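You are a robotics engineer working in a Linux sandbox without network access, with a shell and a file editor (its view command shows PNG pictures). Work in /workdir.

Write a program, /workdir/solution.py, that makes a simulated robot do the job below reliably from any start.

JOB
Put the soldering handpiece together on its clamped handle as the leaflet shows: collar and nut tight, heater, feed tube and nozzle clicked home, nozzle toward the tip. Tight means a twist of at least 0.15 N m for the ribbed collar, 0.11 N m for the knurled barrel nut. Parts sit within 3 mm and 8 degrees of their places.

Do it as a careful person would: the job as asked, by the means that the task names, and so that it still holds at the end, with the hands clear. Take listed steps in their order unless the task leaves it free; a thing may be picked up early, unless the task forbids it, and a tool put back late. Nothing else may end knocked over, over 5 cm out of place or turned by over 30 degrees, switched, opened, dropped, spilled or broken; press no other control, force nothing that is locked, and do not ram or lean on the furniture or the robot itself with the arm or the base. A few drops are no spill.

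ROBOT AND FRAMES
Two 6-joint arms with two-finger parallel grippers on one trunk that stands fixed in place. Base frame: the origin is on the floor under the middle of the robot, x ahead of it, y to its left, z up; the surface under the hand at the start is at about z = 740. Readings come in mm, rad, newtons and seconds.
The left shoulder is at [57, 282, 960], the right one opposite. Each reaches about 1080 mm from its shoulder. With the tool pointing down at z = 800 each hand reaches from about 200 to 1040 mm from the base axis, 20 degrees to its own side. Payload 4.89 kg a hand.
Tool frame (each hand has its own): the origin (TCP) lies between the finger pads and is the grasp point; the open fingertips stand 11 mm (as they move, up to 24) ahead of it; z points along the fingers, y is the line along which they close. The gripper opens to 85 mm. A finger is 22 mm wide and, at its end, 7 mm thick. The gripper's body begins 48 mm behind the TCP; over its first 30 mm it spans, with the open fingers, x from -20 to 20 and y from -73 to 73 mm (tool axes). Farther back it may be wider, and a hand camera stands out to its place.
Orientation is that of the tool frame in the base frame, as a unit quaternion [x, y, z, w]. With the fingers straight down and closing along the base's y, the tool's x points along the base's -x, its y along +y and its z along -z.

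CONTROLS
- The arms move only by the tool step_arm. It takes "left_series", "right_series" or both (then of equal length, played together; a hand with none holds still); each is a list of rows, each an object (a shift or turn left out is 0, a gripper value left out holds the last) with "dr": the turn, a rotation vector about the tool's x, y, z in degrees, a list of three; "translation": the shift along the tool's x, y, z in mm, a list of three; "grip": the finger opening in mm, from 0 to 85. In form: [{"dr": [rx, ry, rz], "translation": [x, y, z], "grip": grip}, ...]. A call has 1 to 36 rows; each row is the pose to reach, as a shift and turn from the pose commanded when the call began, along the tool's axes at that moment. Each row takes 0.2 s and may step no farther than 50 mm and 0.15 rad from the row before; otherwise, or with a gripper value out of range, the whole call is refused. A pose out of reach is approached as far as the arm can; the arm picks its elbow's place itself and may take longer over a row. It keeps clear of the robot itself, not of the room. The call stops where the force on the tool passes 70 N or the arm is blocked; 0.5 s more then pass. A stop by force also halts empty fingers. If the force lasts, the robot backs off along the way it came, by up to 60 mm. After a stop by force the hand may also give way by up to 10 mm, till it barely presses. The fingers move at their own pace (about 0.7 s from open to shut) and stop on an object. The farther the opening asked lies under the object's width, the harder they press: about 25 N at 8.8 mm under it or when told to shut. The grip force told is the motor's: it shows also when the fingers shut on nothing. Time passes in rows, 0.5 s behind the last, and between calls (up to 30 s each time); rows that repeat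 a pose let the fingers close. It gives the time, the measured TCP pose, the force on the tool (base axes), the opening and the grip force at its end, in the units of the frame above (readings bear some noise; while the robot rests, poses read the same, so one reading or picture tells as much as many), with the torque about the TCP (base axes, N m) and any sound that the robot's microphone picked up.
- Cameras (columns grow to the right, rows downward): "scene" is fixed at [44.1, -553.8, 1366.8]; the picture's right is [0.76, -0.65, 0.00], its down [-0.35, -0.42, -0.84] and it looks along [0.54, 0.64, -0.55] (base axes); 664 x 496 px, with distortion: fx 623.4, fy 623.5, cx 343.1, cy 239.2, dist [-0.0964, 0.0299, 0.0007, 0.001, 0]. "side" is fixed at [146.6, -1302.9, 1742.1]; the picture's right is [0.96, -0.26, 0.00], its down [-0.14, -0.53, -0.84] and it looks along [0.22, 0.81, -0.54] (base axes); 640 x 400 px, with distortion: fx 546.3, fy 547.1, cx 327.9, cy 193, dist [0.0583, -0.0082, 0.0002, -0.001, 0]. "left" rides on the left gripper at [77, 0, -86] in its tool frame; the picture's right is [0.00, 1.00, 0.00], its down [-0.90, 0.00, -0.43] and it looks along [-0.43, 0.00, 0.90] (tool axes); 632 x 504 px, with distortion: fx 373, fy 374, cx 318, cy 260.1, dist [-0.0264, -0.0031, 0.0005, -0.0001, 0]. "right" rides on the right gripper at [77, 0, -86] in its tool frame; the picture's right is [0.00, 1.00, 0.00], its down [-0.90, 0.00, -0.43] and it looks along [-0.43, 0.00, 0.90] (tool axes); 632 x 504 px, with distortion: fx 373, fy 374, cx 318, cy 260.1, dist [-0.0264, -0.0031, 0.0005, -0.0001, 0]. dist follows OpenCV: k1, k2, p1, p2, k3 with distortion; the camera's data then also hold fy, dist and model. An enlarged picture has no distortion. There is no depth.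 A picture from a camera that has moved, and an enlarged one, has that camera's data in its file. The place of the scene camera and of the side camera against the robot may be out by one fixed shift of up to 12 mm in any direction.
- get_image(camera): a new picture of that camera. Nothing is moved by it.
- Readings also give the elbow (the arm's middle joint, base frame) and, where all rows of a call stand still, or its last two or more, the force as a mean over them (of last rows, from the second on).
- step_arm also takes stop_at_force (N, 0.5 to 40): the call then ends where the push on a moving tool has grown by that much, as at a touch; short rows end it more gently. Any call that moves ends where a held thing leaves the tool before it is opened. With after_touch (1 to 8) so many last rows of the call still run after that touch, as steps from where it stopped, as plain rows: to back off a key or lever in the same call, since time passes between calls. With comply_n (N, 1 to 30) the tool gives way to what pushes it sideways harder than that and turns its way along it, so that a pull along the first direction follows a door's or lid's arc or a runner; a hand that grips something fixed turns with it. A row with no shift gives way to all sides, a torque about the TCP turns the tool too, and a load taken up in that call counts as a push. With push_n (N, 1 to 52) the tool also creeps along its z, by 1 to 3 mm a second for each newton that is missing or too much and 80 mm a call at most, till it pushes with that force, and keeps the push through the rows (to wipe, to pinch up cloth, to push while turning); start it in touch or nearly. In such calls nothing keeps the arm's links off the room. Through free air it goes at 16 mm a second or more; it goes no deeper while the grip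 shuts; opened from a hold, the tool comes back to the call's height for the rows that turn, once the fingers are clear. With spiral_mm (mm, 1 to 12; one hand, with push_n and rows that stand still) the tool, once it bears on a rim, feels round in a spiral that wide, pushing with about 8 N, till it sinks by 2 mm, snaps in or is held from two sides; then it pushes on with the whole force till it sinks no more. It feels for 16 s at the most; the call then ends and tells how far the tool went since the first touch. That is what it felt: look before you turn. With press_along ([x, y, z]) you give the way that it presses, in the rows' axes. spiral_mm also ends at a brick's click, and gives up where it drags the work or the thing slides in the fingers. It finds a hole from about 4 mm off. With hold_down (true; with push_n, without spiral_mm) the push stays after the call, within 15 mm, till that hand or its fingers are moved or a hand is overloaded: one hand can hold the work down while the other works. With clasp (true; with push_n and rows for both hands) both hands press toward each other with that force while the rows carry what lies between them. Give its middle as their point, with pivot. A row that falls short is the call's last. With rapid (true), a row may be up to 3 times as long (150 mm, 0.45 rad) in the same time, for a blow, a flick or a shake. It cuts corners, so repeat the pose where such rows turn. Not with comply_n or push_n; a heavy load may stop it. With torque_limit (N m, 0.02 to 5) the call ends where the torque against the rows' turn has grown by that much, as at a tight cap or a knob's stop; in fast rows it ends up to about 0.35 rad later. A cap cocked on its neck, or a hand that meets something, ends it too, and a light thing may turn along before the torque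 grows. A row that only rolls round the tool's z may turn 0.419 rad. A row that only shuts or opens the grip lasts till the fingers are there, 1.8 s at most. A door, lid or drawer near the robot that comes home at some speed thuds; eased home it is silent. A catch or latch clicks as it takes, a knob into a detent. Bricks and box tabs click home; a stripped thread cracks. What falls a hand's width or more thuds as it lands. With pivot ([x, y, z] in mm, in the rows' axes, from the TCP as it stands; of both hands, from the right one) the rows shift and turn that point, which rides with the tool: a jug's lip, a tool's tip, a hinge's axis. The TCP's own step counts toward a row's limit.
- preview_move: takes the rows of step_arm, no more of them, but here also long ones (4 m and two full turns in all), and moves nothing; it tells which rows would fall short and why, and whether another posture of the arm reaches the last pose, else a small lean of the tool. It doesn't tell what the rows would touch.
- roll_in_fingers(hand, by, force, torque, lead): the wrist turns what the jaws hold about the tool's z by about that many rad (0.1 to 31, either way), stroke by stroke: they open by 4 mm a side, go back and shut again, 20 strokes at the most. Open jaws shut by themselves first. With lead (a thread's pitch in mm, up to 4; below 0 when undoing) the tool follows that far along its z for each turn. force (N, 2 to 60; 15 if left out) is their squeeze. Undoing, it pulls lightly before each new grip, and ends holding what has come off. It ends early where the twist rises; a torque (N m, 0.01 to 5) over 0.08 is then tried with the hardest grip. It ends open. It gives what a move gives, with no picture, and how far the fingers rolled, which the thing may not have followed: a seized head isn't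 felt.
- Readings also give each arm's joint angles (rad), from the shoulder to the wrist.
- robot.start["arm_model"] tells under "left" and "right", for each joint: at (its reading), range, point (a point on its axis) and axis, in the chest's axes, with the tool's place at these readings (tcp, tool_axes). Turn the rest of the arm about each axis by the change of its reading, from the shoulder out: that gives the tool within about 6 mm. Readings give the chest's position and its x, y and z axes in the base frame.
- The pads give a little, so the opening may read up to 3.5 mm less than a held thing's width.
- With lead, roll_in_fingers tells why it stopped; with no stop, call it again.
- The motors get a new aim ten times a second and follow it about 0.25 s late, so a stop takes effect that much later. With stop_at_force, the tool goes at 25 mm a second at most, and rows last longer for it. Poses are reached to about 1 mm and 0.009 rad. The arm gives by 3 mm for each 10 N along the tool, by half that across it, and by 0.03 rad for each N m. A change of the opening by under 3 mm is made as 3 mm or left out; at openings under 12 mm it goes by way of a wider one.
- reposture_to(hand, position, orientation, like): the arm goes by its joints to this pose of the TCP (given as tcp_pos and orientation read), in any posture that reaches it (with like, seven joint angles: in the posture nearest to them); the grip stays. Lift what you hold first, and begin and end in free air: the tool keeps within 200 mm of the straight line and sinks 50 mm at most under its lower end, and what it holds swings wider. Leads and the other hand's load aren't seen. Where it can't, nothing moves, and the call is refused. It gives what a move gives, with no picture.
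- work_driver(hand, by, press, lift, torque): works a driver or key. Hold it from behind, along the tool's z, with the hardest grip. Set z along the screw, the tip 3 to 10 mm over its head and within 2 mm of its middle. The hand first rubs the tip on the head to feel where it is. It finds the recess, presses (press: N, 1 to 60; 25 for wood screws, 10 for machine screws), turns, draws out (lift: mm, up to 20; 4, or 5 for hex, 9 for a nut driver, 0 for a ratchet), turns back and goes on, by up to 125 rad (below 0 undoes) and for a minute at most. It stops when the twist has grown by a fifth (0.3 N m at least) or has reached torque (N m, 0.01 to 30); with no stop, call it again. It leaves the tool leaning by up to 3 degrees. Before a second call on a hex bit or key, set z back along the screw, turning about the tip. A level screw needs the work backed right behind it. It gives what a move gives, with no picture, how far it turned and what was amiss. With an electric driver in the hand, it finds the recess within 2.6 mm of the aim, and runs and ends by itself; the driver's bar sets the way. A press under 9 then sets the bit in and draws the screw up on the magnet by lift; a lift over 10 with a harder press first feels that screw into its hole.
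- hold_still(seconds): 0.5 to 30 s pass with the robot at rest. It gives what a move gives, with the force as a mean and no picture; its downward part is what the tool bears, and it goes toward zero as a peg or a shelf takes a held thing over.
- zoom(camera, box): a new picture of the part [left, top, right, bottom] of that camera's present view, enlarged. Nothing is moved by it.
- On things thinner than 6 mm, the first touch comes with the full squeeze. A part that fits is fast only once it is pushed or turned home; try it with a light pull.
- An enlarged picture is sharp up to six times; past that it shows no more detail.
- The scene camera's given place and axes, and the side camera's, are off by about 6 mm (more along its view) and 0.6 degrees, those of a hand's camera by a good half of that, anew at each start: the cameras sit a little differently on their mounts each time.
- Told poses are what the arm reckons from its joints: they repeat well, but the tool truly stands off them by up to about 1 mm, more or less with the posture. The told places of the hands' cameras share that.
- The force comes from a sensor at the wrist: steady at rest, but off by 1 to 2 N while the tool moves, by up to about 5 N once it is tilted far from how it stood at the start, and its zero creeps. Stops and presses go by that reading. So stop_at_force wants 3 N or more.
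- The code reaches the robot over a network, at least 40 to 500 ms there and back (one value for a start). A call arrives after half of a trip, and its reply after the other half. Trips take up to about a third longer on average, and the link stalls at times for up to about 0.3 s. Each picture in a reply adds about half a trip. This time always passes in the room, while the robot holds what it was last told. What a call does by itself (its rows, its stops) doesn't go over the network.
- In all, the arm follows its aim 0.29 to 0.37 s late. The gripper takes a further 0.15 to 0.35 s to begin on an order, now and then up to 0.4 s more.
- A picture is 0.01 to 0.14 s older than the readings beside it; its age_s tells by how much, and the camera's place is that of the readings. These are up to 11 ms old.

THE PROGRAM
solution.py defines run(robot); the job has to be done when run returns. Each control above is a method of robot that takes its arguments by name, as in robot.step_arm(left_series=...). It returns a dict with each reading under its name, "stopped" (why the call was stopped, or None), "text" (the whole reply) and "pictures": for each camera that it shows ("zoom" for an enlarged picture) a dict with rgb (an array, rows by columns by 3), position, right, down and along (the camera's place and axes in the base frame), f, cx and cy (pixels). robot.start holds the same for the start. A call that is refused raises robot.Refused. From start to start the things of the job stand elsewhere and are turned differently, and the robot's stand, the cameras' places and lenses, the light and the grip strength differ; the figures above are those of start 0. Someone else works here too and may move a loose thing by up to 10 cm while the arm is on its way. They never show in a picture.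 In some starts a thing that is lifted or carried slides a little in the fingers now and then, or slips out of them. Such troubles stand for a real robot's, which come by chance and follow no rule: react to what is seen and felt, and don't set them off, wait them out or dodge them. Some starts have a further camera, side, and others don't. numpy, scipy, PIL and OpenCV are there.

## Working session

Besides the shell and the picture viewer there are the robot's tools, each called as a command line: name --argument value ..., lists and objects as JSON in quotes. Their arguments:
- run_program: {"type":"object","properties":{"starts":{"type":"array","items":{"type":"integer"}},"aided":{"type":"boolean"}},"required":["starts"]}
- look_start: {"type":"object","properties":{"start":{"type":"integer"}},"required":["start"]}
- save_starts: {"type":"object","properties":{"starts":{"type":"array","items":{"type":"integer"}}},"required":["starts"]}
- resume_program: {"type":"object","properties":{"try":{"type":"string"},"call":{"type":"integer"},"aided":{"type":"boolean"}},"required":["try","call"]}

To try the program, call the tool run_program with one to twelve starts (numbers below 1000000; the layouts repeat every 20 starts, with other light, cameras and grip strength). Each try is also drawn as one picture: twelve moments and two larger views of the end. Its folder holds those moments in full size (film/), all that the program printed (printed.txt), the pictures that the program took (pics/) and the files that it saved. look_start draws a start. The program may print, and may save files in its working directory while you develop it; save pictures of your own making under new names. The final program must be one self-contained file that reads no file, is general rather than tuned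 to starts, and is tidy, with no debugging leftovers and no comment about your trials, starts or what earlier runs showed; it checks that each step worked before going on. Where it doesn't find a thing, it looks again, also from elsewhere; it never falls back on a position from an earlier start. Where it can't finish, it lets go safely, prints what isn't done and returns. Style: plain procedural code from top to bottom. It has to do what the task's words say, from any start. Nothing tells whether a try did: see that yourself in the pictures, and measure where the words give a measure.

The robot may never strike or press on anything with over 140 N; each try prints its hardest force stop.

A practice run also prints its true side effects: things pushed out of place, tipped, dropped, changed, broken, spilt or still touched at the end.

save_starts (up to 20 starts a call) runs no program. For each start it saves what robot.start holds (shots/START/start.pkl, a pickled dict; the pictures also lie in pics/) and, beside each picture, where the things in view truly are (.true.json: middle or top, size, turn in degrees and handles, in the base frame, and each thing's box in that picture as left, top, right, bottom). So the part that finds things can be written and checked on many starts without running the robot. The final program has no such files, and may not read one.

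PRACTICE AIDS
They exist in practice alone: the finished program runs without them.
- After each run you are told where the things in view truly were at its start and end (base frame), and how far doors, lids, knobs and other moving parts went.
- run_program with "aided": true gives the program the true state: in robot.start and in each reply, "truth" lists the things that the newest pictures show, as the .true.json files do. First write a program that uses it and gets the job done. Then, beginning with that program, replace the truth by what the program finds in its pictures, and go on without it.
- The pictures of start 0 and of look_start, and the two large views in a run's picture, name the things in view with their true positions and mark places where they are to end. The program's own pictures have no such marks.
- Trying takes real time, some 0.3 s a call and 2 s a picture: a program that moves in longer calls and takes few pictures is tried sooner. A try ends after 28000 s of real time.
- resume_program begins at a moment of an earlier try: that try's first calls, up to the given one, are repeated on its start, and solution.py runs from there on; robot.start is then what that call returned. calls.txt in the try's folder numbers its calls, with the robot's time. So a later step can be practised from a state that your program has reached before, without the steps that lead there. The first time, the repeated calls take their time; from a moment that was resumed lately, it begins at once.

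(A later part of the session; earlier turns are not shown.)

```bash
cd /workdir && cat src/60_finding.py src/65_survey.py
```

```text
# ---------------------------------------------------------------- finding things

def facing(hand, point):
    return heading(point - job['arm'][hand]['base'])


def viewpoint(hand, point, azimuth, elevation, distance, off_centre=0.0):
    """The tool's pose from which its camera sees a point from that way and distance."""
    T = stance((0, 0, 0), azimuth, 64.6 - elevation - off_centre)
    sight = apply(turn('z', azimuth) @ turn('y', elevation), (distance, 0, 0))
    return frame(point - sight - camera(hand, T)[:3, 3]) @ T


def in_view(view, without=()):
    """The fingers and the known things, as what may hide something in a view."""
    into = inv(view['eye'])
    return [(view['fingers'], into @ view['tool'])] + [
        (BODIES[name], into @ T) for name, T in job['things'].items()
        if name not in without and in_picture(view, pixels(view, apply(into @ T, skin(name)[::200])), -30).any()]


def colours(rgb):
    """Per pixel how green it is against red and against blue, and how bright, all as logarithms."""
    level = np.log(rgb.astype(np.float32) + 4)
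    return np.dstack([level[..., 1] - level[..., 0], 1.5 * (level[..., 1] - level[..., 2]), level.mean(2)])


def lay_flat(view):
    """The view laid on the map at the table's height, which cells it shows, and the mat's colour in it."""
    into = inv(view['eye'])
    free = np.ones(view['rgb'].shape[:2], np.uint8)
    for solid in view['fingers']:
        corners = pixels(view, apply(into @ view['tool'], list(itertools.product(*solid['span'].T))))
        cv2.fillConvexPoly(free, cv2.convexHull(corners.astype(np.int32)), 0)
    x, y = (np.float32(np.outer(np.arange(MAP_SIZE[k]), into[:3, k])) for k in (0, 1))
    q = x[:, None] + y + np.float32(apply(into, (*MAP_CORNER, job['table'])))
    uv = pixels({key: np.float32(view[key]) for key in ('f', 'centre')}, q)
    seen = in_picture(view, uv, view['f'] / 90) & (sample(cv2.erode(free, disc(view['f'] / 90)), uv) > 0) & (q[..., 2] > 0)
    soft = cv2.GaussianBlur(view['rgb'], (0, 0), 0.8)
    near = colours(soft[:len(soft) // 2:8, ::8]).reshape(-1, 3)
    return sample(soft, uv), seen, np.median(near[near[:, 0] >= np.median(near[:, 0])], axis=0)


def disc(radius):
    return cv2.getStructuringElement(cv2.MORPH_ELLIPSE, (2 * int(radius) + 1,) * 2)


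def grown(mask, radius):
    """A mask grown by the radius, or shrunk where that is below 0."""
    if radius < 0:
        return ~grown(~mask, -radius)
    return cv2.distanceTransform(np.uint8(~mask), cv2.DIST_L2, 5) <= radius


def patches(mask, least):
    """The connected patches of a mask that have at least that many cells."""
    count, labels, stats, _ = cv2.connectedComponentsWithStats(np.uint8(mask))
    return [labels == k for k in range(1, count) if stats[k, cv2.CC_STAT_AREA] >= least]


def lookouts(centre, ahead, aside, inward, pitch):
    """Puts both hands high over the bench, ahead of a place and to either side of it, turned inward by so much."""
    for hand, side in zip(HANDS, (1, -1)):
        p = (centre[0] + ahead, centre[1] + side * aside, job['table'] + 340)
        travel(hand, stance(p, -side * inward, pitch), grip=85)


def find_handle():
    """Seeks the blue clamp with the handle on it; gives the handle's frame roughly."""
    for centre in ((450, 30), (560, 0), (360, 0)):
        lookouts(centre, 0, 190, 0, 10)
        views, found = [look(hand) for hand in HANDS], []
        for view in views:
            flat, seen, mat = lay_flat(view)
            tint = colours(flat) - mat
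            blue = seen & (tint[..., 1] < -0.5) & (tint[..., 0] > -0.3)
            for patch in patches(grown(blue, 3), 3000):
                x, y = np.argwhere(patch).mean(0) + MAP_CORNER
                spots = np.array([(x + dx, y + dy, job['table']) for dx in range(-28, 29, 2) for dy in range(-28, 29, 2)])
                for yaw in range(-90, 90, 5):
                    scores = sweep(view, 'handle', turn('z', yaw), spots, 1)
                    found.append((scores.max(), frame(spots[scores.argmax()]) @ turn('z', yaw), view))
        score, H, view = max(found, key=lambda f: f[0], default=(0, None, None))
        if score > 0.35:
            sight = (view, HANDLE + CLAMP, lambda x: inv(view['eye']) @ resting(H, x), ())
            H = resting(H, fit([sight], np.zeros(3), (3, 3, 3), reaches=(3, 2)))
            print('handle', score, H[:3, 3], heading(H[:3, 0]))  #D
            return H
    raise Trouble('the clamped handle is not to be seen')


def calibrate(hand):
    """Looks at the handle from several sides to learn where it stands and how the camera truly sits."""
    H = job['things']['handle']
    neck, ahead = apply(H, (0, 0, NECK_TOP - 10)), facing(hand, H[:3, 3])
    steepest = next((p for p in range(-25, 15, 5) if links(hand, stance(neck + (0, 0, 50), ahead, p))), 15)
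    poses = [stance(neck + (0, 0, 50), ahead + yaw, pitch) for yaw, pitch in ((-85, 0), (0, steepest), (85, 0), (0, 0))]
    travel(hand, poses[0], grip=85)
    shots = []
    for T in poses + [viewpoint(hand, neck, ahead, 25, 190)]:
        move(hand, T)
        shots.append((look(hand, neck, 65), HANDLE, shift(z=120), [(0, 0, 125)]))
        if T is poses[1]:
            shots.append((look(hand, H[:3, 3], 160), CLAMP, shift(z=10), [(0, -45, 10), (0, 45, 10)]))
    marks, lugs = [], np.zeros(2)
    for view, body, centre, points in shots:
        at = inv(view['eye']) @ H @ centre
        sight = (view, body, lambda x: frame(x[:3]) @ at @ nudge([0, 0, 0, *x[3:]]) @ inv(centre),
                 in_view(view, ['handle'] if body is HANDLE else []))
        x = likeliest([sight], [(0, 0, depth, 0, 0, 0) for depth in range(-15, 16, 3)], 18)
        x, (score,) = locate([sight], x, (3, 3, 3, 0.3, 0.3, 0.3 if body is HANDLE else 3), 18)
        show_sights('cal', [sight], x); print('cal', round(score, 2), x)  #D
        T = sight[2](x)
        marks += [(view['told'], p, apply(T, p)) for p in points if score > 0.45]
        if body is HANDLE:
            lugs += [agreement(view, HANDLE[2:], T @ turn('z', yaw), [(HANDLE[:1], T)]) for yaw in (0, 180)]
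    if len(marks) < 6:
        raise Trouble('the handle is not seen clearly')

    def placed(x):
        return H @ nudge([*x[6:9], 0, 0, x[9]])

    def misses(x):
        seen = [(apply(inv(told @ nudge(x[:6])) @ placed(x), p), q) for told, p, q in marks]
        return np.concatenate([x / (3, 3, 5, 0.4, 0.4, 0.4, 10, 10, 3, 3)]
                              + [[*(p[:2] - q[:2] * p[2] / q[2]) / 0.3, (p[2] - q[2]) / 2] for p, q in seen])

    x = least_squares(misses, np.zeros(10), loss='soft_l1', f_scale=2).x
    print('calibrated', hand, x, placed(x)[:3, 3], heading(placed(x)[:3, 0]), np.abs(misses(x)[10:]).max(), lugs)  #D
    job['trim'][hand] = nudge(x[:6])
    return placed(x) @ turn('z', 180 * lugs.argmax())


def look_round(point, size):
    """Enlarged views of a point from three sides, taken by the hand that gets round it best."""
    maps, tours = relief(), {hand: [] for hand in HANDS}
    for hand in HANDS:
        park(hand)
    for hand, azimuth in itertools.product(HANDS, range(-110, 111, 10)):
        poses = [viewpoint(hand, point, facing(hand, point) + azimuth, 55, distance) for distance in (330, 425)]
        tours[hand] += [T for T in poses if posture(maps, hand, T, [job['aim'][other(hand)]]) is not None
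                        and (clearance(maps, T, 71) or [1])[0] == 0][:1]
    hand, views = max(HANDS, key=lambda h: len(tours[h])), []
    for k in (0, len(tours[hand]) // 2, -1) if tours[hand] else ():
        travel(hand, tours[hand][k], grip=85, within=40)
        views.append(look(hand, point, size))
    park(hand)
    return views


# ---------------------------------------------------------------- the survey of the bench

def footprint(name, T, low=-math.inf, high=math.inf):
    """The cells that a thing covers between two heights."""
    mask, points = np.zeros(MAP_SIZE, bool), apply(T, skin(name))
    mask[cells(points[(points[:, 2] > low) & (points[:, 2] < high)])] = True
    return mask


def clash(*parts):
    """Whether two parts, each a name and a frame, take up much the same room."""
    top = min(apply(T, skin(name))[:, 2].max() for name, T in parts)
    first, second = (footprint(name, T, high=top) for name, T in parts)
    return (first & second).sum() > 0.25 * min(first.sum(), second.sum())


def taken():
    """The cells on which loose parts are known to be."""
    return np.any([np.zeros(MAP_SIZE, bool)] + [footprint(name, T) for name, T in job['things'].items() if name in job['loose']], axis=0)


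def in_most(views, masks):
    """The cells that are marked in the masks of most of the views that show them."""
    shown = np.sum([view['seen'] for view in views], axis=0)
    marked = np.sum([view['seen'] & mask for view, mask in zip(views, masks)], axis=0)
    return marked >= np.maximum(1, np.minimum(shown, 0.5 * shown + 0.9))


def map_bench(views):
    """Notes how high the bench stands under the loose things; gives the cells where a small thing shows."""
    (bare, pale), odd = np.zeros((2, *MAP_SIZE), bool), []
    for view in views:
        tint = colours(view['flat']) - view['mat']
        green = np.hypot(tint[..., 0], tint[..., 1]) < 0.2
        stands_out = np.linalg.norm(colours(view['flat']) - colours(cv2.medianBlur(view['flat'], 45)), axis=2) > 0.16
        bare |= view['seen'] & green
        pale |= view['seen'] & ~green & (tint[..., 2] > 0.1) & (tint[..., 1] < 0.2)
        odd.append(grown(grown(view['seen'] & stands_out, 10), -6))
    bare = grown(max(patches(grown(bare, -1), 1), key=np.count_nonzero), 1)
    shown = np.any([view['seen'] for view in views], axis=0)
    clamp = grown(footprint('handle', job['things']['handle']), 1)
    ground, wide = np.where(clamp, PLATE, 0).astype(np.float32), np.zeros(MAP_SIZE, bool)
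    for patch in patches(grown(~bare & ~grown(clamp, 4), -15), 1):
        patch = grown(patch, 15)
        if patch.sum() > 40000 or not shown[patch].all():
            wide |= grown(patch, 8) & ~bare
        elif patch.sum() > 2500:
            corners = cv2.boxPoints(cv2.minAreaRect(cv2.findNonZero(np.uint8(patch))))
            cv2.fillConvexPoly(ground, corners.round().astype(np.int32), PLATE)
    # Wide things count as 40 mm high; from a wide pale one, as a leaflet, a steep slope rises away from the robot.
    ground[wide], sheets = 40, np.zeros(MAP_SIZE, np.uint8)
    for patch in patches(grown(wide & pale, 2), 3000):
        if grown(patch, -22).any():
            cv2.fillConvexPoly(sheets, cv2.convexHull(cv2.findNonZero(np.uint8(patch))), 1)
    slope = np.minimum(2.0 * np.cumsum(np.maximum.accumulate(sheets, axis=0), axis=0), 270)
    job['ground'] = job['table'] + np.where(slope > 0, slope + 5, ground).astype(np.float32)
    job['left_end'] = MAP_CORNER[1] + np.flatnonzero(bare.sum(0) > 40)[-1]
    jaws = grown(footprint('handle', job['things']['handle'], low=job['table'] + 12), 3)
    return in_most(views, odd) & ~grown(wide, 9) & ~jaws


def altered(views):
    """The cells that look different from how they did in the first survey."""
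    masks = []
    for view, (flat, seen) in zip(views, job['before']):
        now, before, both = colours(view['flat']), colours(flat), view['seen'] & seen
        now -= np.median((now - before)[both], axis=0)
        excess = np.maximum(now - cv2.dilate(before, disc(1)), cv2.erode(before, disc(1)) - now).max(2)
        masks.append(grown(cv2.blur(np.float32(both & (excess > 0.1)), (3, 3)) > 0.4, 7))
    return in_most(views[:len(masks)], masks) & (job['ground'] < job['table'] + 20)


def brassy(view, name, T):
    """Whether the yellowest of a part's place in a view is as far from grey as brass is."""
    uv = pixels(view, apply(inv(view['eye']) @ T, skin(name)[::7]))
    tint = colours(sample(view['rgb'], uv[None]))[0]
    return np.percentile(tint[:, 1] / 1.5 - tint[:, 0], 85) > 0.4


def settle(views, name, T):
    """Fits a loose part's frame in several views, each of which may be a little out.

    Gives its agreement in the best two, the frame, and how many of its edges lie right on edges in the pictures."""
    centre = frame(apply(T, middle(name)))

    def posed(x):
        return centre @ nudge(x[:6]) @ inv(centre) @ T

    sights = [(view, BODIES[name], lambda x, k=k, view=view: shift(*x[6 + 2 * k:8 + 2 * k]) @ inv(view['eye']) @ posed(x),
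               in_view(view, [name])) for k, view in enumerate(views)]
    upright = abs(T[2, 2]) > 0.999
    spread = [2, 2] + ([1, 0.01, 0.01] if upright else [3, 4, 4]) + [6] + [1.2] * 2 * len(views)
    x, scores = locate(sights, np.zeros(len(spread)), spread, 4)
    score = np.sort(scores)[-2:].mean()
    if 'brass' in PARTS[name]:
        score -= 0.3 * (PARTS[name]['brass'] != (np.mean([brassy(view, name, posed(x)) for view in views]) >= 0.5))
    gaps = apply(posed(x), skin(name))[:, 2].min() - job['table'] - np.array([0, PLATE])
    gap = gaps[np.abs(gaps).argmin()]
    print('      ', name, centre[:3, 3], 'tilt %.0f' % lean(T), '%.2f' % score, x[:6])  #D
    return score, shift(z=-gap * (gap < 3.5)) @ posed(x), sum(hits(view, body, place(x), hiders) for view, body, place, hiders in sights)


def guesses(views, name, rests, spots):
    """The few frames at which a part's outline lies best on the edges in two of the views."""
    places = np.argwhere(spots[::2, ::2]) * 2
    tiles = np.unique(places // 70, axis=0, return_inverse=True)[1].ravel()
    found = []
    for tile in (places[tiles == k] for k in set(tiles)):
        points = np.column_stack([tile + MAP_CORNER, job['ground'][tuple(tile.T)]])
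        mine = [view for view in views if view['seen'][tuple(tile.T)].any()]
        for tilt, spin in rests:
            for yaw in [0] if tilt % 180 == 0 and not PARTS[name].get('keyed') else range(0, 360, 15):
                T = turn('z', yaw) @ lying(name, tilt, spin)
                scores = np.sort([np.zeros(len(tile))] + [sweep(view, name, T, points, 3) * view['seen'][tuple(tile.T)]
                                                          for view in mine], axis=0)[-2:].sum(0)
                found.append((scores.max(), frame(points[scores.argmax()]) @ T))
    best = []
    for score, T in sorted(found, key=lambda f: -f[0]):
        if len(best) < 3 + len(rests) and sum(np.linalg.norm(apply(T - U, middle(name))) < 12 for U in best) < min(2, len(rests)):
            best.append(T)
    return best


def check(views, name, T):
    """Fits a guess at a loose part in all views that show it; gives its agreement and its frame."""
    centre = frame(apply(T, middle(name)))
    views = [excerpt(view, centre[:3, 3], middle(name)[2] + 40) for view in views if view['seen'][cells(centre[None, :3, 3])][0]]
    if len(views) < 2:
        return 0.0, T
    best = settle(views, name, T)[:2]
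    for yaw in (7, -7) if PARTS[name].get('keyed') or abs(T[2, 2]) < 0.98 else ():
        if 0.42 < best[0] < 0.72:
            best = max(best, settle(views, name, centre @ turn('z', yaw) @ inv(centre) @ T)[:2], key=lambda f: f[0])
    return best


def admit(found, least):
    """Gives parts the places that bear them out well enough; the clearest matches choose first."""
    for score, T, name in sorted(found, key=lambda f: -f[0]):
        known = [part for part in job['things'].items() if part[0] in job['loose']]
        if score > least and name not in job['things'] and not any(clash((name, T), part) for part in known):
            job['things'][name] = T
            print('found', name, '%.2f' % score, apply(T, middle(name)), 'tilt %.0f' % lean(T))  #D


def recognise(views, names, spots):
    """Checks that parts are where they were, and seeks the others at the spots, resting as they usually do."""
    admit([(*check(views, name, job['things'].pop(name)), name) for name in names if name in job['things']], 0.62)
    admit([(*check(views, name, T), name) for name in names if name not in job['things']
           for T in guesses(views, name, PARTS[name]['rests'][:1], spots & ~grown(taken(), 5))], 0.68)


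def lies(name):
    return PARTS[name]['rests'] + PARTS[name].get('leans', [])


def attitudes(name):
    """Turns in which a fallen part may rest, flat or leaning on something."""
    yaws = range(0, 360, 6)
    for tilt, spin in lies(name):
        if tilt % 180:
            yield from (turn('z', yaw) @ turn('y', tilt + more) @ turn('z', spin) for yaw in yaws for more in (-11, 0, 11))
        else:
            yield from (turn('z', yaw) @ turn('y', tilt) for yaw in (yaws if PARTS[name].get('keyed') else [0]))


def search(views, name, point):
    """The few frames near a point, however turned, at which a part's outline lies best on the edges of all views."""
    def tried(R, near, reach, shrink):
        T = frame((*near[:2], 0), R[:3, :3]) @ frame(-middle(name))
        T = shift(z=job['table'] - apply(T, marks)[:, 2].min()) @ T
        ticks = np.linspace(-reach, reach, 31)
        shifts = np.stack(np.meshgrid(ticks, ticks, (0, PLATE)), -1).reshape(31, -1, 3)
        scores = sum(slider(view, rough_edges(name, at), at, reach + PLATE, shrink, 1.6)(shifts @ view['eye'][:3, :3])
                     for view, at in ((view, inv(view['eye']) @ T) for view in views))
        return scores.max(), frame(shifts.reshape(-1, 3)[scores.argmax()]) @ T

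    marks, best = skin(name)[::9], []
    for _, T in sorted((tried(R, point, 19, 4) for R in attitudes(name)), key=lambda t: -t[0]):
        if len(best) < 6 and all(np.abs(apply(T - U, marks)).max() > 7 for U in best):
            best.append(T)
    for k, step in itertools.product(range(len(best)), (8, 8, 4, 4, 2)):
        ticks = (0, -step, step)
        turns = [nudge((0, 0, 0, *a)) for a in itertools.product(ticks, ticks, ticks if PARTS[name].get('keyed') else [0])]
        best[k] = max((tried(best[k] @ R, apply(best[k], middle(name)), 5, 3) for R in turns), key=lambda t: t[0])[1]
    return best


def scrutinise(name, point):
    """Looks round a point for a part, and notes how it lies where that is clear."""
    views = look_round(point, max(80, 2 * middle(name)[2] + 45))
    if views:
        best = max((settle(views, name, T) for T in search(views, name, point)), key=lambda f: f[0])
        score, T, _ = max(best, settle(views, name, best[1] @ frame(2 * middle(name)) @ turn('x', 180)), key=lambda f: f[2])
        for view in views: show('round', view, [(BODIES[name], inv(view['eye']) @ T, ())])  #D
        admit([(score, T, name)], 0.52)


def pursue(views, name, spots, tried):
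    """Has a close look at the likeliest of the spots that have not been tried, till the part is found."""
    found = [check(views, name, T) for T in guesses(views, name, lies(name), spots & ~grown(taken(), 3))]
    for score, T in sorted(found, key=lambda f: -f[0]):
        point = apply(T, middle(name))
        if name not in job['things'] and score > 0.2 and all(np.linalg.norm((point - p)[:2]) > 14 for p in tried):
            tried.append(point)
            scrutinise(name, point)


def overviews():
    """Yields a growing list of sharp views of the whole bench, first from four lookouts, then from further ones."""
    views = []
    for hand in HANDS:
        park(hand)
    for lookout in ((-190, 150, 0, 0), (60, 200, 90, 0), (-20, 150, 0, -5), (-260, 260, 0, -12)):
        lookouts(job['things']['handle'][:2, 3], *lookout)
        for hand in HANDS:
            views.append(panorama(hand))
            views[-1].update(zip(('flat', 'seen', 'mat'), lay_flat(views[-1])))
        if len(views) >= 4:
            yield views


def survey():
    """Maps the bench and finds the parts on it."""
    tried = {name: [] for name in PARTS}
    for views in overviews():
        spots = map_bench(views)
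        recognise(views, PARTS, spots)
        for name in (name for name in PARTS if name not in job['things']):
            pursue(views, name, spots, tried[name])
        job['before'] = [(view['flat'], view['seen']) for view in views]
        job['haunts'] = {name: grown(footprint(name, job['things'][name]), 4) if name in job['things'] else spots for name in PARTS}
        if all(name in job['things'] for name in PARTS):
            return


def retrace(name):
    """Seeks a part that has gone astray where the bench has changed, and where the part was at first."""
    tried = []
    for views in overviews():
        changed = altered(views)
        recognise(views, [n for n in job['loose'] if n != name], changed)
        pursue(views, name, changed | job['haunts'][name], tried)
        if name in job['things']:
            return
    raise Trouble(f'the {name} is not to be seen')
```

```bash
cd /workdir && cat src/70_handling.py
```

```text
# ---------------------------------------------------------------- taking and setting down

def resting(T, x):
    """A frame moved over the table and turned about the vertical."""
    return frame(T[:3, 3] + (x[0], x[1], 0)) @ turn('z', x[2]) @ frame(R=T[:3, :3])


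def confirm(name, hand):
    """Looks at a loose part from close by and notes where it is, or forgets it where it has gone."""
    at = job['things'][name]
    view = look(hand, apply(at, middle(name)), max(60, 2.6 * middle(name)[2]))
    sight = (view, BODIES[name], lambda x: inv(view['eye']) @ resting(at, x), in_view(view, [name]))
    turned = PARTS[name].get('keyed') or abs(at[2, 2]) < 0.98
    x = likeliest([sight], [(0, 0, yaw) for yaw in (range(-21, 22, 2) if turned else [0])], 12)
    x, (score,) = locate([sight], x, (6, 6, 2 if turned else 0.01), 12)
    show_sights('pick', [sight], x); print('confirm', name, '%.2f' % score, x)  #D
    if score < 0.45:
        del job['things'][name]
        raise Trouble(f'the {name} is no longer where it was')
    job['things'][name] = resting(at, x)


def take(name, way, maps):
    """Shuts the fingers on a part, and notes its frame in the tool's."""
    hand, grasp, hold, width = way['hand'], way['grasp'], way['hold'], way['hold']['width']
    park(other(hand))
    at = job['things'][name] = way['start']
    ready = grasp @ shift(z=-STANDOFF)
    top = job['table'] + 225 if on_guide(name, at) else apply(at, skin(name))[:, 2].max()
    rise = max(0, top + 12 - apply(at @ ready, gripper_skin(13))[:, 2].min())
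    travel(hand, shift(z=rise) @ at @ ready, grip=way['open_to_take'])
    if not on_guide(name, at):
        confirm(name, hand)
        at = job['things'][name]
    room = clearance(maps, at @ grasp, width)
    if not room:
        raise Trouble(f'the {name} lies a little elsewhere than planned')
    move(hand, shift(z=rise + 3) @ at @ ready, grip=room[1])
    if not feel(hand, (0, 0, -rise - 3), 5, pace=4):
        feel(hand, STANDOFF * job['aim'][hand][:3, 2], 5, pace=4)
    held, beside = inv(tool(hand)) @ job['things'].pop(name), opening(hand) / 2 + 6
    short = tool(hand)[2, 3] > (at @ grasp)[2, 3] + 2.5
    if short or not width - 3.6 < set_fingers(hand, 0) < width + 2:
        job['bumps'] += [apply(tool(hand), (0, side * beside, fingertip(room[1]) - 5)) for side in (-1, 1)]
        set_fingers(hand, room[1])
        raise Trouble(f'the fingers met something beside the {name}' if short else f'the fingers missed the {name}')
    # The pads centre the part between them and square it up.
    centre, axis = apply(held @ hold['at'], (0, 0, np.mean(hold['stretch']))), (held @ hold['at'])[:3, 2]
    squared = Rotation.from_rotvec(np.cross(axis, axis * (1, 0, 1))).as_matrix()
    job.update(held=(name, hand, frame(centre * (1, 0, 1), squared) @ frame(-centre) @ held), width=width, origin=at)


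def release(width):
    """Opens the fingers that hold a part and takes them clear."""
    hand, job['held'] = job['held'][1], None
    set_fingers(hand, width)
    move(hand, job['aim'][hand] @ shift(z=-STANDOFF), pace=7)
    rise_clear(hand)


def rise_clear(hand):
    """Lifts a hand straight up, slowly at first, till it is over everything."""
    move(hand, shift(z=20) @ job['aim'][hand], pace=7)
    move(hand, at_height(job['aim'][hand], max(job['aim'][hand][2, 3], job['table'] + 275)))


def set_down(goal, width):
    """Carries the held part to a place on or over the mat and lets go; forgets its place unless it rests as before."""
    name, hand, held = job['held']
    grounded = apply(goal, skin(name))[:, 2].min() < job['table'] + 1
    travel(hand, shift(z=22) @ goal @ inv(held), below=30)
    if not feel(hand, (0, 0, -18), 3, pace=3):
        feel(hand, (0, 0, -9 if grounded else -4), 3, pace=1)
    if grounded and abs(lean(goal) - lean(job['origin'])) < 30:
        job['things'][name] = goal
    release(width)


def push_clear(name, maps):
    """Pushes a part that cannot be taken where it is toward more room, and forgets its place."""
    way = None if on_guide(name, job['things'][name]) else plan_pushing(name, job['things'][name], maps)
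    del job['things'][name]
    if not way:
        raise Trouble(f'there is no room to take the {name}')
    hand, start, end = way
    print('push', name, hand, start[:3, 3], end[:3, 3], slant(start))  #D
    park(other(hand))
    travel(hand, shift(z=30) @ start, grip=0)
    if not feel(hand, (0, 0, -30), 4, pace=3):
        feel(hand, (end - start)[:3, 3], 6, pace=3)
    rise_clear(hand)


# ---------------------------------------------------------------- bringing a part onto the handle

def watch(hand, point, subjects, workers, maps, rank=0):
    """Brings a hand's camera to where it sees the subjects near a point well, clear of the other hand's poses."""
    ahead, theirs = facing(hand, point), heading(point - camera(other(hand), workers[0])[:3, 3])
    about = dict({n: job['things'][n] for n in job['things'] if n not in job['loose']}, **subjects)
    choices = []
    for azimuth, distance in itertools.product(ahead + np.arange(-70, 71, 10), (270, 350)):
        T = viewpoint(hand, point, azimuth, 12, distance)
        cost = posture(maps, hand, T, workers)
        if cost is None or not clearance(maps, T, 71):
            continue
        into = inv(camera(hand, T))
        for name, U in subjects.items():
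            hiders = [(BODIES[n], into @ V) for n, V in about.items() if n != name]
            hiders.append((shroud(opening(other(hand))), into @ workers[0]))
            counts = [(np.linalg.norm(apply(U, outline(BODIES[name], into @ U, h, 1.5)[:, :3]) - point, axis=1) < 22).sum()
                      for h in (hiders, ())]
            cost += 3 * (1 - counts[0] / max(counts[1], 1)) ** 2
        # How a keyed part is turned shows best along the way it points.
        name, U = next(iter(subjects.items()))
        cost += 2.5 * PARTS[name].get('keyed', 0) * math.sin(math.radians(azimuth - heading(U[:3, 0]))) ** 4
        apart = abs(wrap(2 * (azimuth - theirs))) / 2
        choices.append((cost + ((apart - 60) / 35) ** 2 + ((azimuth - ahead) / 55) ** 2 + (distance - 270) / 40, T))
    if not choices:
        raise Trouble('there is no room to look from the side')
    T = sorted(choices, key=lambda c: c[0])[rank % len(choices)][1]
    print('watch', hand, 'ahead %.0f theirs %.0f azimuth %.0f' % (ahead, theirs, heading(camera(hand, T)[:3, 2])), np.sort([c[0] for c in choices])[:5], len(choices))  #D
    if np.linalg.norm((T - job['aim'][hand])[:3, 3]) > 40:
        travel(hand, T @ shift(z=-60), grip=85, within=50)
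    move(hand, T, within=20)


def seek_in_fingers(sights, x, part):
    """Searches how the held part has slid, spun and swivelled between the pads; gives its frame."""
    name, hand, _ = job['held']
    axes, ticks = tool(hand)[:3, :3], np.arange(-10, 10.1, 0.5)
    shifts = np.stack(np.meshgrid(ticks, ticks[16:-16], ticks), -1).reshape(9, -1, 3) @ axes.T

    def tried(guess, cost, solids=None):
        scores = [slider(view, contour(body[:solids], place(x), hiders), place(x), 12)(shifts @ view['eye'][:3, :3])
                  for view, body, place, hiders in sights(guess)[::2]]
        total = np.maximum(scores, 0.35).sum(0) - 0.025 * np.linalg.norm(shifts, axis=2) - cost
        return total.max(), frame(shifts.reshape(-1, 3)[total.argmax()]) @ guess

    def spun(guess):
        if name != 'nozzle':
            return max((tried(guess @ turn('z', a), 0.003 * abs(a)) for a in (range(-24, 25, 2) if name == 'bracket' else [0])),
                       key=lambda t: t[0])
        _, guess = tried(guess, 0, solids=1)
        view, _, place, _ = sights(guess)[0]
        clearness, spin = max((slide(view, SPOUT_END, place(x) @ turn('z', a), 1.2)[0] - 0.002 * abs(a), a)
                              for a in np.arange(-30, 30.1, 0.5))
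        print('spout %.2f %.1f' % (clearness, spin))  #D
        return tried(guess @ turn('z', spin * (clearness > 0.6)), 0)

    def swivelled(guess):
        pads = frame(apply(guess, (0, 0, np.mean(PARTS[name]['holds'][0]['stretch']))), axes)
        return max((tried(pads @ turn('y', a) @ inv(pads) @ guess, 0.06 * (a != 0) + 0.004 * abs(a)) for a in range(-30, 31, 2)),
                   key=lambda t: t[0])

    score, found = spun(swivelled(spun(part)[1])[1])
    if score < 1.2:
        other_score, lower_down = spun(swivelled(spun(shift(z=-15) @ part)[1])[1])
        if other_score > score + 0.2:
            return lower_down
    return found


def gauge(onto, mouth, first):
    """Measures the held part and the mouth that takes it with both cameras; gives their frames.

    It builds on what was measured last, and searches afresh at first and where the pictures don't bear that out."""
    name, hand, held = job['held']
    guide = job['things'][onto] @ frame(mouth)
    spot = (guide + tool(hand) @ held)[:3, 3] / 2 + (0, 0, 3)
    views = [look(h, spot, 75 if first else 56) for h in (hand, other(hand))]
    own, around = views[0], [(in_view(view), in_view(view, [onto])) for view in views]
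    pickle.dump((onto, mouth, first, job['held'], job['things'], job['read'][hand + '_gripper_width']), open('g%03d.pkl' % own['n'], 'wb'))  #D

    def sights(part):
        """In x: the part's and the mouth's motions, and how far the side camera is out."""
        found = []
        for share, (view, (everything, others)) in enumerate(zip(views, around)):
            into = inv(view['eye'])
            fingers = [(own['fingers'], into @ own['tool'])] * share
            found += [(view, CLOSE_UP[name], lambda x, into=into, share=share:
                       into @ frame(share * x[12:]) @ part @ nudge(x[:6]), fingers + everything),
                      (view, BODIES[onto], lambda x, into=into, share=share:
                       into @ frame(share * x[12:]) @ guide @ nudge(x[6:12]) @ inv(frame(mouth)),
                       fingers + [(BODIES[name], into @ part)] + others)]
        return found

    spin = [1 if PARTS.get(n, {}).get('keyed') else 0.01 for n in (name, onto)]
    part = own['tool'] @ held
    for wide in (False, True)[first:]:
        start = prior = np.zeros(15) if wide or job['gauged'] is None else job['gauged']
        slack, room = 0.4 if prior.any() else 1.5, 0.3 if wide else 0.1
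        spread = (room, room, room, 0.3, 0.3, spin[0], slack, slack, 0.6, 0.4, 0.4, spin[1], slack, slack, slack)
        if not prior.any():
            start, _ = locate(sights(part)[1::2], prior, spread, 5)
        if wide:
            part = seek_in_fingers(sights, start, part)
        x = fit(sights(part), start, spread, prior=prior, reaches=(6, 4, 2.5, 2)[wide:])
        scores = [agreement(view, body, place(x), hiders) for view, body, place, hiders in sights(part)]
        if wide and min(scores) < 0.5:
            x, scores = max((x, scores), locate(sights(part), np.r_[x[:6], prior[6:]], (2, 2, 2) + spread[3:], 3.5), key=lambda f: sum(f[1]))
        D = inv(own['tool']) @ part @ nudge(x[:6]); print('gauge', name, 'wide' if wide else '', np.array(scores), 'slid', (D - held)[:3, 3], rotvec(D @ inv(held)), x[6:9], x[12:])  #D
        if scores[0] > 0.5 and scores[2] > 0.35 and max(scores[1], scores[3]) > 0.55:
            break
    show_sights('gauge', sights(part), x)  #D
    far = np.linalg.norm((part @ nudge(x[:6]) - own['tool'] @ held)[:3, 3]) > 5
    if scores[0] < 0.42 and scores[2] < 0.6 or far and scores[2] < 0.2 or max(scores[1], scores[3]) < 0.45:
        raise Trouble(f'the {name} and its place are not seen clearly')
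    job.update(held=(name, hand, inv(own['tool']) @ part @ nudge(x[:6])), gauged=np.r_[np.zeros(6), x[6:]])
    return part @ nudge(x[:6]), guide @ nudge(x[6:12])


def align(goal, onto, mouth, within, first):
    """Brings the held part in line 4 mm over a mouth; gives the mouth's height."""
    name, hand, _ = job['held']
    tries = 0
    for k in range(8):
        part, guide = gauge(onto, mouth, first and k == 0)
        wanted = frame(guide[:3, 3] + (0, 0, 4), goal[:3, :3])
        if not PARTS[name].get('keyed'):
            wanted = wanted @ turn('z', rotvec(inv(wanted) @ part)[2])
        off, tilts = (part - wanted)[:3, 3], rotvec(inv(wanted) @ part)
        print('align', name, 'off', off, 'tilts', tilts)  #D
        aside = math.hypot(*off[:2])
        if aside < within + 0.04 * k and abs(off[2]) < 2.5 and np.all(np.abs(tilts) < np.array([0.7, 0.7, 1.5]) + 0.05 * k):
            break
        tries = 1 if aside > 1.4 or abs(off[2]) > 2.5 or np.abs(tilts).max() > 2 else tries + 1
        error = inv(part) @ wanted
        aim = part @ nudge(np.r_[error[:3, 3], rotvec(error)] / tries) @ inv(part) @ job['aim'][hand]
        above = [at_height(job['aim'][hand], aim[2, 3] + 2)] if off[2] < -2.5 else []
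        move(hand, *above, shift(1.5, 1.5, 2) @ aim, aim, pace=12)
    return guide[2, 3]


def height_of_held():
    _, hand, held = job['held']
    return (tool(hand) @ held)[2, 3]


def thread_on(goal, maps, rank):
    """Brings the held part over the handle and down through each mouth on its way."""
    name, hand, held = job['held']
    for k, (onto, mouth, within) in enumerate(PARTS[name]['mouths']):
        spot = apply(job['things'][onto], mouth)
        over = frame(spot + (0, 0, 4), goal[:3, :3])
        if k == 0:
            travel(hand, shift(z=54) @ over @ inv(held), below=45)
            if feel(hand, (0, 0, -40), 5, pace=4):
                # It hangs lower in the fingers than it did.
                job['held'] = (name, hand, inv(tool(hand)) @ at_height(tool(hand) @ held, spot[2]))
                move(hand, shift(z=18) @ job['aim'][hand], pace=7)
        elif feel(hand, (0, 0, over[2, 3] - height_of_held()), 4, pace=4):
            raise Trouble(f'the {name} caught on its way down')
        poses = [T @ inv(job['held'][2]) for T in (over, shift(z=14) @ over, goal)]
        watch(other(hand), spot, {name: over, onto: job['things'][onto]}, poses, maps, rank)
        job['gauged'] = None
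        for force in (7, 9, 11, None):
            if force is None:
                raise Trouble(f'the {name} does not enter')
            rim = align(goal, onto, mouth, within, first=k == 0 and force == 7)
            hover = job['aim'][hand]
            touched = feel(hand, (0, 0, rim - 12 - height_of_held()), force, pace=1)
            print('enter', name, touched, 'depth %.1f' % (rim - height_of_held()))  #D
            if not touched or height_of_held() < goal[2, 3] + SNAP_REACH:
                break
            move(hand, hover, pace=5)


def lower(goal):
    """Lets the held part down its guide to the goal; where it catches, feels round for the way and turns it to and fro."""
    name, hand, held = job['held']
    beyond, start = 4 if over_seat(name, goal) < 4 else 0, job['aim'][hand]
    deep_enough = goal[2, 3] + (SNAP_REACH + 1 if PARTS[name].get('clicks') else 2.4)
    for twist in (0, 3, -3, 6, -6, 9, -9, 12, -12)[:9 if name == 'bracket' else 5]:
        if twist:
            move(hand, at_height(start @ held @ turn('z', twist) @ inv(held), job['aim'][hand][2, 3] + 2))
        if job['read'][hand + '_contact_force'][2] < 5 or twist:
            feel(hand, (0, 0, goal[2, 3] - height_of_held() - beyond), 6 if twist else 4, pace=2)
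        print('sunk', name, '%.1f' % (height_of_held() - goal[2, 3]))  #D
        if height_of_held() > deep_enough and not PARTS[name].get('keyed'):
            play(hand, [job['aim'][hand]] * 2, push_n=6, spiral_mm=1.5, press_along=(-job['aim'][hand][2, :3]).tolist())
            resume_aim(hand)
            print('spiralled', name, '%.1f' % (height_of_held() - goal[2, 3]))  #D
        if height_of_held() < deep_enough:
            return
    raise Trouble(f'the {name} caught on its way down')


def click_home():
    """Presses the held part down till its click has been heard, or till it withstands a light pull."""
    name, hand, held = job['held']
    for force in (18 if name in job['clicked'] else 25, 33):
        for _ in range(2):
            # The click itself draws the part on, which may end the first push early.
            if job['read'][hand + '_contact_force'][2] < 8:
                feel(hand, (0, 0, -max(0, over_seat(name, tool(hand) @ held)) - force / 2.7), force, pace=0.5)
        print('pressed', name, '%.1f' % over_seat(name, tool(hand) @ held), job['clicked'])  #D
        play(hand, [shift(z=0.3 * max(0, job['read'][hand + '_contact_force'][2])) @ job['aim'][hand]] * 2)
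        if name not in job['clicked'] and over_seat(name, tool(hand) @ held) < 1 and feel(hand, (0, 0, 4), 3, pace=0.4):
            feel(hand, (0, 0, -8), 15, pace=0.5)
            job['clicked'].add(name)
        if name in job['clicked']:
            return


def examine(name, hand, expected, anyhow):
    """Looks at a part on the handle, turned as expected or any way but out of sight; gives its agreement and frame."""
    H, keyed = job['things']['handle'], PARTS[name].get('keyed')
    top = apply(expected, 2 * middle(name))
    view = look(hand, (top + apply(H, (0, 0, 100))) / 2, max(70, top[2] - H[2, 3] - 75))
    into, hiders = inv(view['eye']), in_view(view, [name, 'handle'])
    base = (view, HANDLE, lambda x: into @ frame(x) @ H, hiders + [(BODIES[name], into @ expected)])
    x, _ = locate([base], np.zeros(3), (1.5, 1.5, 1.5), 4)
    trued = into @ frame(x)
    turns = [turn('z', spin) for spin in (range(-12, 13, 3) if keyed else [0])]
    if keyed and anyhow:
        turns += [turn('z', spin) @ turn('y', droop) for spin in range(0, 360, 6) for droop in (0, 12, 24)
                  if (trued @ expected @ turn('z', spin))[2, 0] < 0.6]
    hiders = in_view(dict(view, eye=inv(trued)), [name])
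    expected = max((expected @ R for R in turns), key=lambda T: slide(view, BODIES[name], trued @ T, 8, hiders)[0])
    sight, loose = (view, BODIES[name], lambda y: trued @ expected @ nudge(y), hiders), 4 if lean(expected) > 6 else 1
    y, (score,) = locate([sight], np.zeros(6), (0.4 * loose, 0.4 * loose, 6, loose, loose, 3 if keyed else 0.01), 8)
    show('exam', view, [(HANDLE, base[2](x), base[3]), (BODIES[name], sight[2](y), sight[3])]); print('examine', name, '%.2f' % score, x, y, 'over %.1f' % over_seat(name, expected @ nudge(y)))  #D
    return score, expected @ nudge(y)
```

```bash
cd /workdir && cat src/90_main.py src/40_motion.py
```

```text
# ---------------------------------------------------------------- the job

def inspect(name, hand, anyhow=False):
    """Looks from the side for a part at its seat, then higher up its guide, and notes its place or forgets it."""
    expected = shift(z=PARTS[name].get('thread', 0) / 2) @ seat(name) @ turn('z', job['spin'])
    job['things'].pop(name, None)
    for rank, lift in ((0, 0), (2, 0), (2, 13), (2, 27)):
        if lift == 0:
            watch(hand, apply(expected, middle(name)), {name: expected}, [job['aim'][other(hand)]], relief(), rank)
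        score, T = examine(name, hand, shift(z=lift) @ expected, anyhow)
        if score > 0.5 + 0.15 * anyhow and on_guide(name, T):
            job['things'][name] = T
            return


def askew(name, T):
    """How far a part at T is turned from the way that it has to point."""
    return rotvec(inv(seat(name)) @ T)[2] if PARTS[name].get('keyed') else 0.0


def points_right(name, T):
    return abs(askew(name, T)) < 4.5


def sits(name):
    """Whether a part was last seen at its place, and has clicked where it has to."""
    T = job['things'].get(name)
    return (T is not None and on_guide(name, T) and over_seat(name, T) < 2.4 and points_right(name, T)
            and (name in job['clicked'] or not PARTS[name].get('clicks')))


def fit_held(goal, maps):
    """Brings the held part down its guide to the goal, trying again with other views of it."""
    for rank in (0, 2, 4):
        try:
            thread_on(goal, maps, rank)
            return lower(goal)
        except Trouble as trouble:
            if not job['held'] or rank == 4:
                raise
            print(f'Setback: {trouble}.')
            rise_clear(job['held'][1])
            park(other(job['held'][1]))


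def carry(name):
    """Takes a part to its seat, or first to a place from which it can be taken there."""
    at, maps = job['things'][name], relief(name)
    way = plan_fitting(name, at, maps) or plan_staging(name, at, maps)
    job['bumps'] = []
    if not way:
        return push_clear(name, maps)
    hand, goal, job['worker'] = way['hand'], way['goal'], way['hand']
    print('way', name, 'fit' if on_guide(name, goal) else 'stage', way['hand'], '%.1f' % way['cost'], 'slant %.0f %.0f' % (slant(way['start'] @ way['grasp']), slant(way['goal'] @ way['grasp'])), inv(way['grasp'])[:3, 3], way['open_to_take'], way['open_to_leave'], 'over %.0f spin %.0f' % (over_seat(name, goal), askew(name, goal)))  #D
    take(name, way, maps)
    if not on_guide(name, at):
        move(hand, shift(z=20) @ job['aim'][hand], pace=7)
    elif feel(hand, (0, 0, 80), 8 if points_right(name, at) else 25, pace=2):
        # It withstands the pull, so it is fast already.
        feel(hand, (0, 0, -6), 10, pace=1)
        job['clicked'].add(name)
        release(way['open_to_take'])
        return inspect(name, other(hand))
    if not on_guide(name, goal):
        return set_down(goal, way['open_to_leave'])
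    job['clicked'].discard(name)
    job['spin'] = askew(name, goal)
    fit_held(goal, maps)
    if PARTS[name].get('clicks'):
        click_home()
    release(way['open_to_leave'])
    inspect(name, other(hand))


def tighten(name):
    """Screws a part down from above till the twist has twice risen well over what is asked; tells whether it is tight."""
    H, width = job['things']['handle'], PARTS[name]['holds'][0]['width']
    highest = max(apply(T, skin(n))[:, 2].max() for n, T in job['things'].items() if n not in job['loose'])
    height = max(seat(name)[2, 3] + 8 + fingertip(width), highest + 2.8 + PALM)
    poses = {hand: stance((*H[:2, 3], height), facing(hand, H[:3, 3])) for hand in HANDS}
    hand = min(HANDS, key=lambda h: links(h, poses[h])[1])
    park(other(hand))
    travel(hand, shift(z=60) @ poses[hand], grip=width + 12)
    if feel(hand, (0, 0, -60), 5, pace=4) and tool(hand)[2, 3] > height + 2:
        del job['things'][name]
        raise Trouble(f'the fingers do not get round the {name}')
    stops = 0
    # Where the fingers keep slipping before the stop, a smaller margin has to do.
    for margin in (1.5, 1.5, 1.5, 1.5, 1.35, 1.35, 1.2, 1.2):
        reply = act('roll_in_fingers', hand=hand, by=12.5, torque=margin * PARTS[name]['twist'], lead=0.2)
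        resume_aim(hand)
        move(hand, poses[hand])
        stops += 'torque' in (reply['stopped'] or '')
        if stops == 2:
            break
    rise_clear(hand)
    inspect(name, other(hand))
    return stops == 2 and name in job['things'] and abs((job['things'][name] - seat(name))[2, 3]) < 2.2


def free_hands():
    """After a setback: lays down on the mat what is still held, and takes both hands out of the way."""
    for _ in range(3):
        try:
            if job['held']:
                name, hand, _ = job['held']
                rise_clear(hand)
                park(other(hand))
                set_down(on_free_patch(name, job['origin'], relief()), min(85, job['width'] + 14))
            for hand in HANDS:
                rise_clear(hand)
                park(hand)
            return
        except Trouble as trouble:
            print(f'Setback: {trouble}.')


def install(name):
    """Gets one part to its place and makes it fast, going over it again after a setback."""
    idle, job['failures'] = 0, []
    for _ in range(10):
        job['origin'] = None
        try:
            if name not in job['things']:
                park(HANDS[idle % 2])
                inspect(name, other(HANDS[idle % 2]), anyhow=idle > 0)
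            if name not in job['things']:
                retrace(name)
            if not sits(name):
                carry(name)
            snap('carried_' + name)  #D
            if sits(name) and ('twist' not in PARTS[name] or tighten(name)):
                job['things'][name] = seat(name)
                job['loose'].remove(name)
                snap('done_' + name)  #D
                return
        except Trouble as trouble:
            print(f'Setback: {trouble}.')
            if job['held'] or name in job['things']:
                job['failures'].append(job['worker'])
            free_hands()
            snap('setback_' + name)  #D
        idle = idle + 1 if job['origin'] is None else 0
        if idle == 4:
            break
    raise Trouble(f'the {name} could not be fitted')


def get_bearings():
    """Finds the handle, trues both hand cameras on it, and finds the parts."""
    for hand in HANDS:
        park(hand)
    job['things']['handle'], found = find_handle(), []
    for hand in HANDS:
        park(other(hand))
        job['things']['handle'] = calibrate(hand)
        found.append(job['things']['handle'][:3, 3].copy())
    job['things']['handle'][:3, 3] = np.mean(found, axis=0)
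    job['table'] = job['things']['handle'][2, 3]
    survey()


def run(robot):
    take_stock(robot)
    start_log()  #D
    try:
        get_bearings()
        snap('surveyed')  #D
        for name in PARTS:
            install(name)
    except Trouble as trouble:
        print(f'Giving up: {trouble}.')
    free_hands()
    print('Not done: ' + ', '.join(job['loose']) + '.' if job['loose'] else 'The handpiece is assembled.')


# ---------------------------------------------------------------- moving and looking

HANDS = ('left', 'right')
job = {}


class Trouble(Exception):
    """A step that did not work out."""


def other(hand):
    return 'left' if hand == 'right' else 'right'


def act(control, **arguments):
    try:
        reply = getattr(job['robot'], control)(**arguments)
    except job['robot'].Refused as refusal:
        raise Trouble(f'the robot refused a call: {refusal}')
    if 'left_tcp_pos' in reply:
        job['read'] = reply
    trace(control, arguments, reply)  #D
    return reply


def tool(hand):
    return frame(job['read'][hand + '_tcp_pos'], Rotation.from_quat(job['read'][hand + '_orientation']).as_matrix())


def opening(hand):
    return job['read'][hand + '_gripper_width']


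def stance(p, yaw, pitch=0.0):
    """A tool frame; its camera looks along yaw, and pitch lifts the fingers that way."""
    return frame(p) @ turn('z', yaw) @ turn('y', -pitch) @ DOWN


def take_stock(robot):
    """Notes each arm's measures and each hand camera's lens and mount."""
    job.update(robot=robot, read=robot.start, aim={}, arm={}, lens={}, mount={}, trim={}, table=740.0,
               things={}, loose=list(PARTS), clicked=set(), bumps=[], failures=[], worker=None, held=None, spin=0.0)
    chest = frame(robot.start['chest position'], np.array(robot.start['chest axes']).T)
    for hand in HANDS:
        model, picture = robot.start['arm_model'][hand], robot.start['pictures'][hand]
        point, across = apply(chest, model['point']), chest[:3, :3] @ model['axis'][1]
        flat = point - np.outer((point - point[0]) @ across, across)
        job['arm'][hand] = {'base': point[0], 'offset': (point[5] - point[0]) @ across,
                            'upper': np.linalg.norm(flat[3] - flat[1]), 'fore': np.linalg.norm(flat[4] - flat[3]),
                            'wrist': abs(np.subtract(model['point'][6], model['point'][5]) @ model['axis'][5]),
                            'hand': np.linalg.norm(np.subtract(model['tcp'], model['point'][5]))}
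        job['aim'][hand] = tool(hand)
        job['mount'][hand] = inv(tool(hand)) @ prepare(picture)['told']
        job['trim'][hand] = np.eye(4)
        job['lens'][hand] = {'f': picture['f'], 'centre': np.array([picture['cx'], picture['cy']]),
                             'size': np.array(picture['rgb'].shape[1::-1])}


def arm_heading(hand, T):
    """The direction of the upright plane in which the arm lies when its tool is at T."""
    arm = job['arm'][hand]
    wrist = (apply(T, (0, 0, -arm['hand'])) - arm['base'])[:2]
    return heading(wrist) - math.degrees(math.asin(np.clip(arm['offset'] / np.linalg.norm(wrist), -1, 1)))


def between(hand, A, B, pace):
    """Poses from A to B, turning the way that keeps the last joint within its range."""
    ends = []
    for T in (A, B):
        yaw, pitch, roll = Rotation.from_matrix((T @ DOWN)[:3, :3]).as_euler('ZYX', degrees=True)
        ahead = arm_heading(hand, T)
        ends.append(np.array([*T[:3, 3], ahead + wrap(yaw - ahead), pitch, roll]))
    way = ends[1] - ends[0]
    n = max(1, math.ceil(np.linalg.norm(way[:3]) / pace), math.ceil(np.linalg.norm(way[3:]) / 6.5))
    return [frame(e[:3], Rotation.from_euler('ZYX', e[3:], degrees=True).as_matrix()) @ DOWN
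            for e in np.linspace(ends[0], ends[1], n + 1)[1:]]


def resume_aim(hand):
    """Takes up the arm's own pose as the one commanded, after a call that ended elsewhere."""
    now, aim = tool(hand), job['aim'][hand]
    job['aim'][hand] = frame(now[:3, 3], aim[:3, :3]) if np.linalg.norm(rotvec(inv(aim) @ now)) < 0.8 else now


def play(hand, poses, grip=None, **options):
    """Sends poses as rows; gives the last reply."""
    for k in range(0, len(poses), 36):
        steps = [inv(job['aim'][hand]) @ T for T in poses[k:k + 36]]
        rows = [{'translation': D[:3, 3].tolist(), 'dr': rotvec(D).tolist()} for D in steps]
        if grip is not None:
            rows[0]['grip'] = float(np.clip(grip, 0, 85))
        reply = act('step_arm', **{hand + '_series': rows}, **options)
        job['aim'][hand] = poses[k:k + 36][-1]
        if reply['stopped']:
            resume_aim(hand)
        mind_held(reply)
        if reply['stopped']:
            break
    return reply


def mind_held(reply):
    """Notes a held part's click, and its loss."""
    if job['held']:
        name, hand, _ = job['held']
        if opening(hand) < 1.5:
            job['held'] = None
            raise Trouble(f'the {name} slipped out of the fingers')
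        if 'snap' in reply['text']:
            job['clicked'].add(name)


def move(hand, *targets, grip=None, pace=35.0, within=1.8):
    """Moves through free air by way of the targets and makes sure that the tool arrives within so many mm."""
    for _ in range(3):
        poses = [job['aim'][hand]]
        for T in targets:
            poses += between(hand, poses[-1], T, pace)
        reply = play(hand, poses[1:], grip)
        if reply['stopped']:
            raise Trouble(f'the {hand} arm was stopped: {reply["stopped"]}')
        miss = inv(targets[-1]) @ tool(hand)
        distance = max(np.linalg.norm(miss[:3, 3]), 1.8 * np.linalg.norm(rotvec(miss)))
        if distance > 1.8:
            resume_aim(hand)
        if distance <= within:
            return
        targets = targets[-1:]
    raise Trouble(f'the {hand} arm does not reach its aim')


def at_height(T, z):
    return shift(z=z - T[2, 3]) @ T


def travel(hand, T, grip=None, below=0.0, within=1.8):
    """Goes to T over the top of everything; below is how far a held part hangs under the fingers."""
    now = job['aim'][hand]
    z = job['table'] + 275 + below
    move(hand, at_height(now, max(z, now[2, 3])), at_height(T, max(z, T[2, 3])), T, grip=grip, within=within)


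def feel(hand, way, force, pace=2.0):
    """Shifts the tool by way till it meets that force; tells whether it did."""
    start, way = job['aim'][hand], np.array(way, float)
    if not play(hand, between(hand, start, frame(way) @ start, pace), stop_at_force=force)['stopped']:
        return False
    job['aim'][hand] = frame(way * ((tool(hand) - start)[:3, 3] @ way) / (way @ way)) @ start
    return True


def set_fingers(hand, width):
    play(hand, [job['aim'][hand]], grip=width)
    return opening(hand)


def parked(hand):
    return stance((400, 330 if hand == 'left' else -330, job['table'] + 350), 0)


def park(hand):
    if np.linalg.norm((job['aim'][hand] - parked(hand))[:3, 3]) > 10:
        travel(hand, parked(hand))


def camera(hand, T=None):
    return (tool(hand) if T is None else T) @ job['mount'][hand] @ job['trim'][hand]


def mounted(view, hand):
    """Adds to a hand camera's view where the camera and the fingers stand."""
    view.update(hand=hand, eye=view['told'] @ job['trim'][hand], tool=view['told'] @ inv(job['mount'][hand]),
                fingers=shroud(opening(hand)))
    keep(view)  #D
    return view


def look(hand, point=None, size=0.0):
    """A hand camera's view, or its part that is size mm high round a point."""
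    if point is None:
        return mounted(prepare(act('get_image', camera=hand)['pictures'][hand]), hand)
    lens, q = job['lens'][hand], apply(inv(camera(hand)), point)
    half = lens['size'] / 2 * np.clip(size * lens['f'] / max(q[2], 1) / lens['size'][1], 1 / 7, 1)
    middle = np.clip(pixels(lens, q), half, lens['size'] - half)
    box = [*(middle - half).tolist(), *(middle + half).tolist()]
    return mounted(prepare(act('zoom', camera=hand, box=box)['pictures']['zoom']), hand)


def panorama(hand, n=3):
    """A hand camera's whole view, sharpened piece by piece with enlarged pictures."""
    whole, size = act('get_image', camera=hand)['pictures'][hand], job['lens'][hand]['size']
    canvas = cv2.resize(prepare(whole)['rgb'], None, fx=n, fy=n)
    f, cx, cy = n * whole['f'], n * whole['cx'] + (n - 1) / 2, n * whole['cy'] + (n - 1) / 2
    for corner in itertools.product(np.linspace(0, 1 - 1.04 / n, n), repeat=2):
        box = [*(size * corner).tolist(), *(size * np.add(corner, 1.04 / n) - 0.01).tolist()]
        piece = act('zoom', camera=hand, box=box)['pictures']['zoom']
        k = f / piece['f']
        laid = cv2.warpAffine(cv2.cvtColor(np.uint8(piece['rgb']), cv2.COLOR_RGB2RGBA),
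                              np.array([[k, 0, cx - k * piece['cx']], [0, k, cy - k * piece['cy']]]), canvas.shape[1::-1])
        inside = laid[..., 3] == 255
        new = laid[inside][:, :3]
        gain = np.median((canvas[inside][::7] + 1.0) / (new[::7] + 1.0), axis=0)
        canvas[inside] = np.minimum(new * gain + 0.5, 255)
    view = mounted(prepare(dict(whole, rgb=canvas, f=f, cx=cx, cy=cy, dist=None)), hand)
    edge_field(view, n)
    del view['tone']
    return view
```

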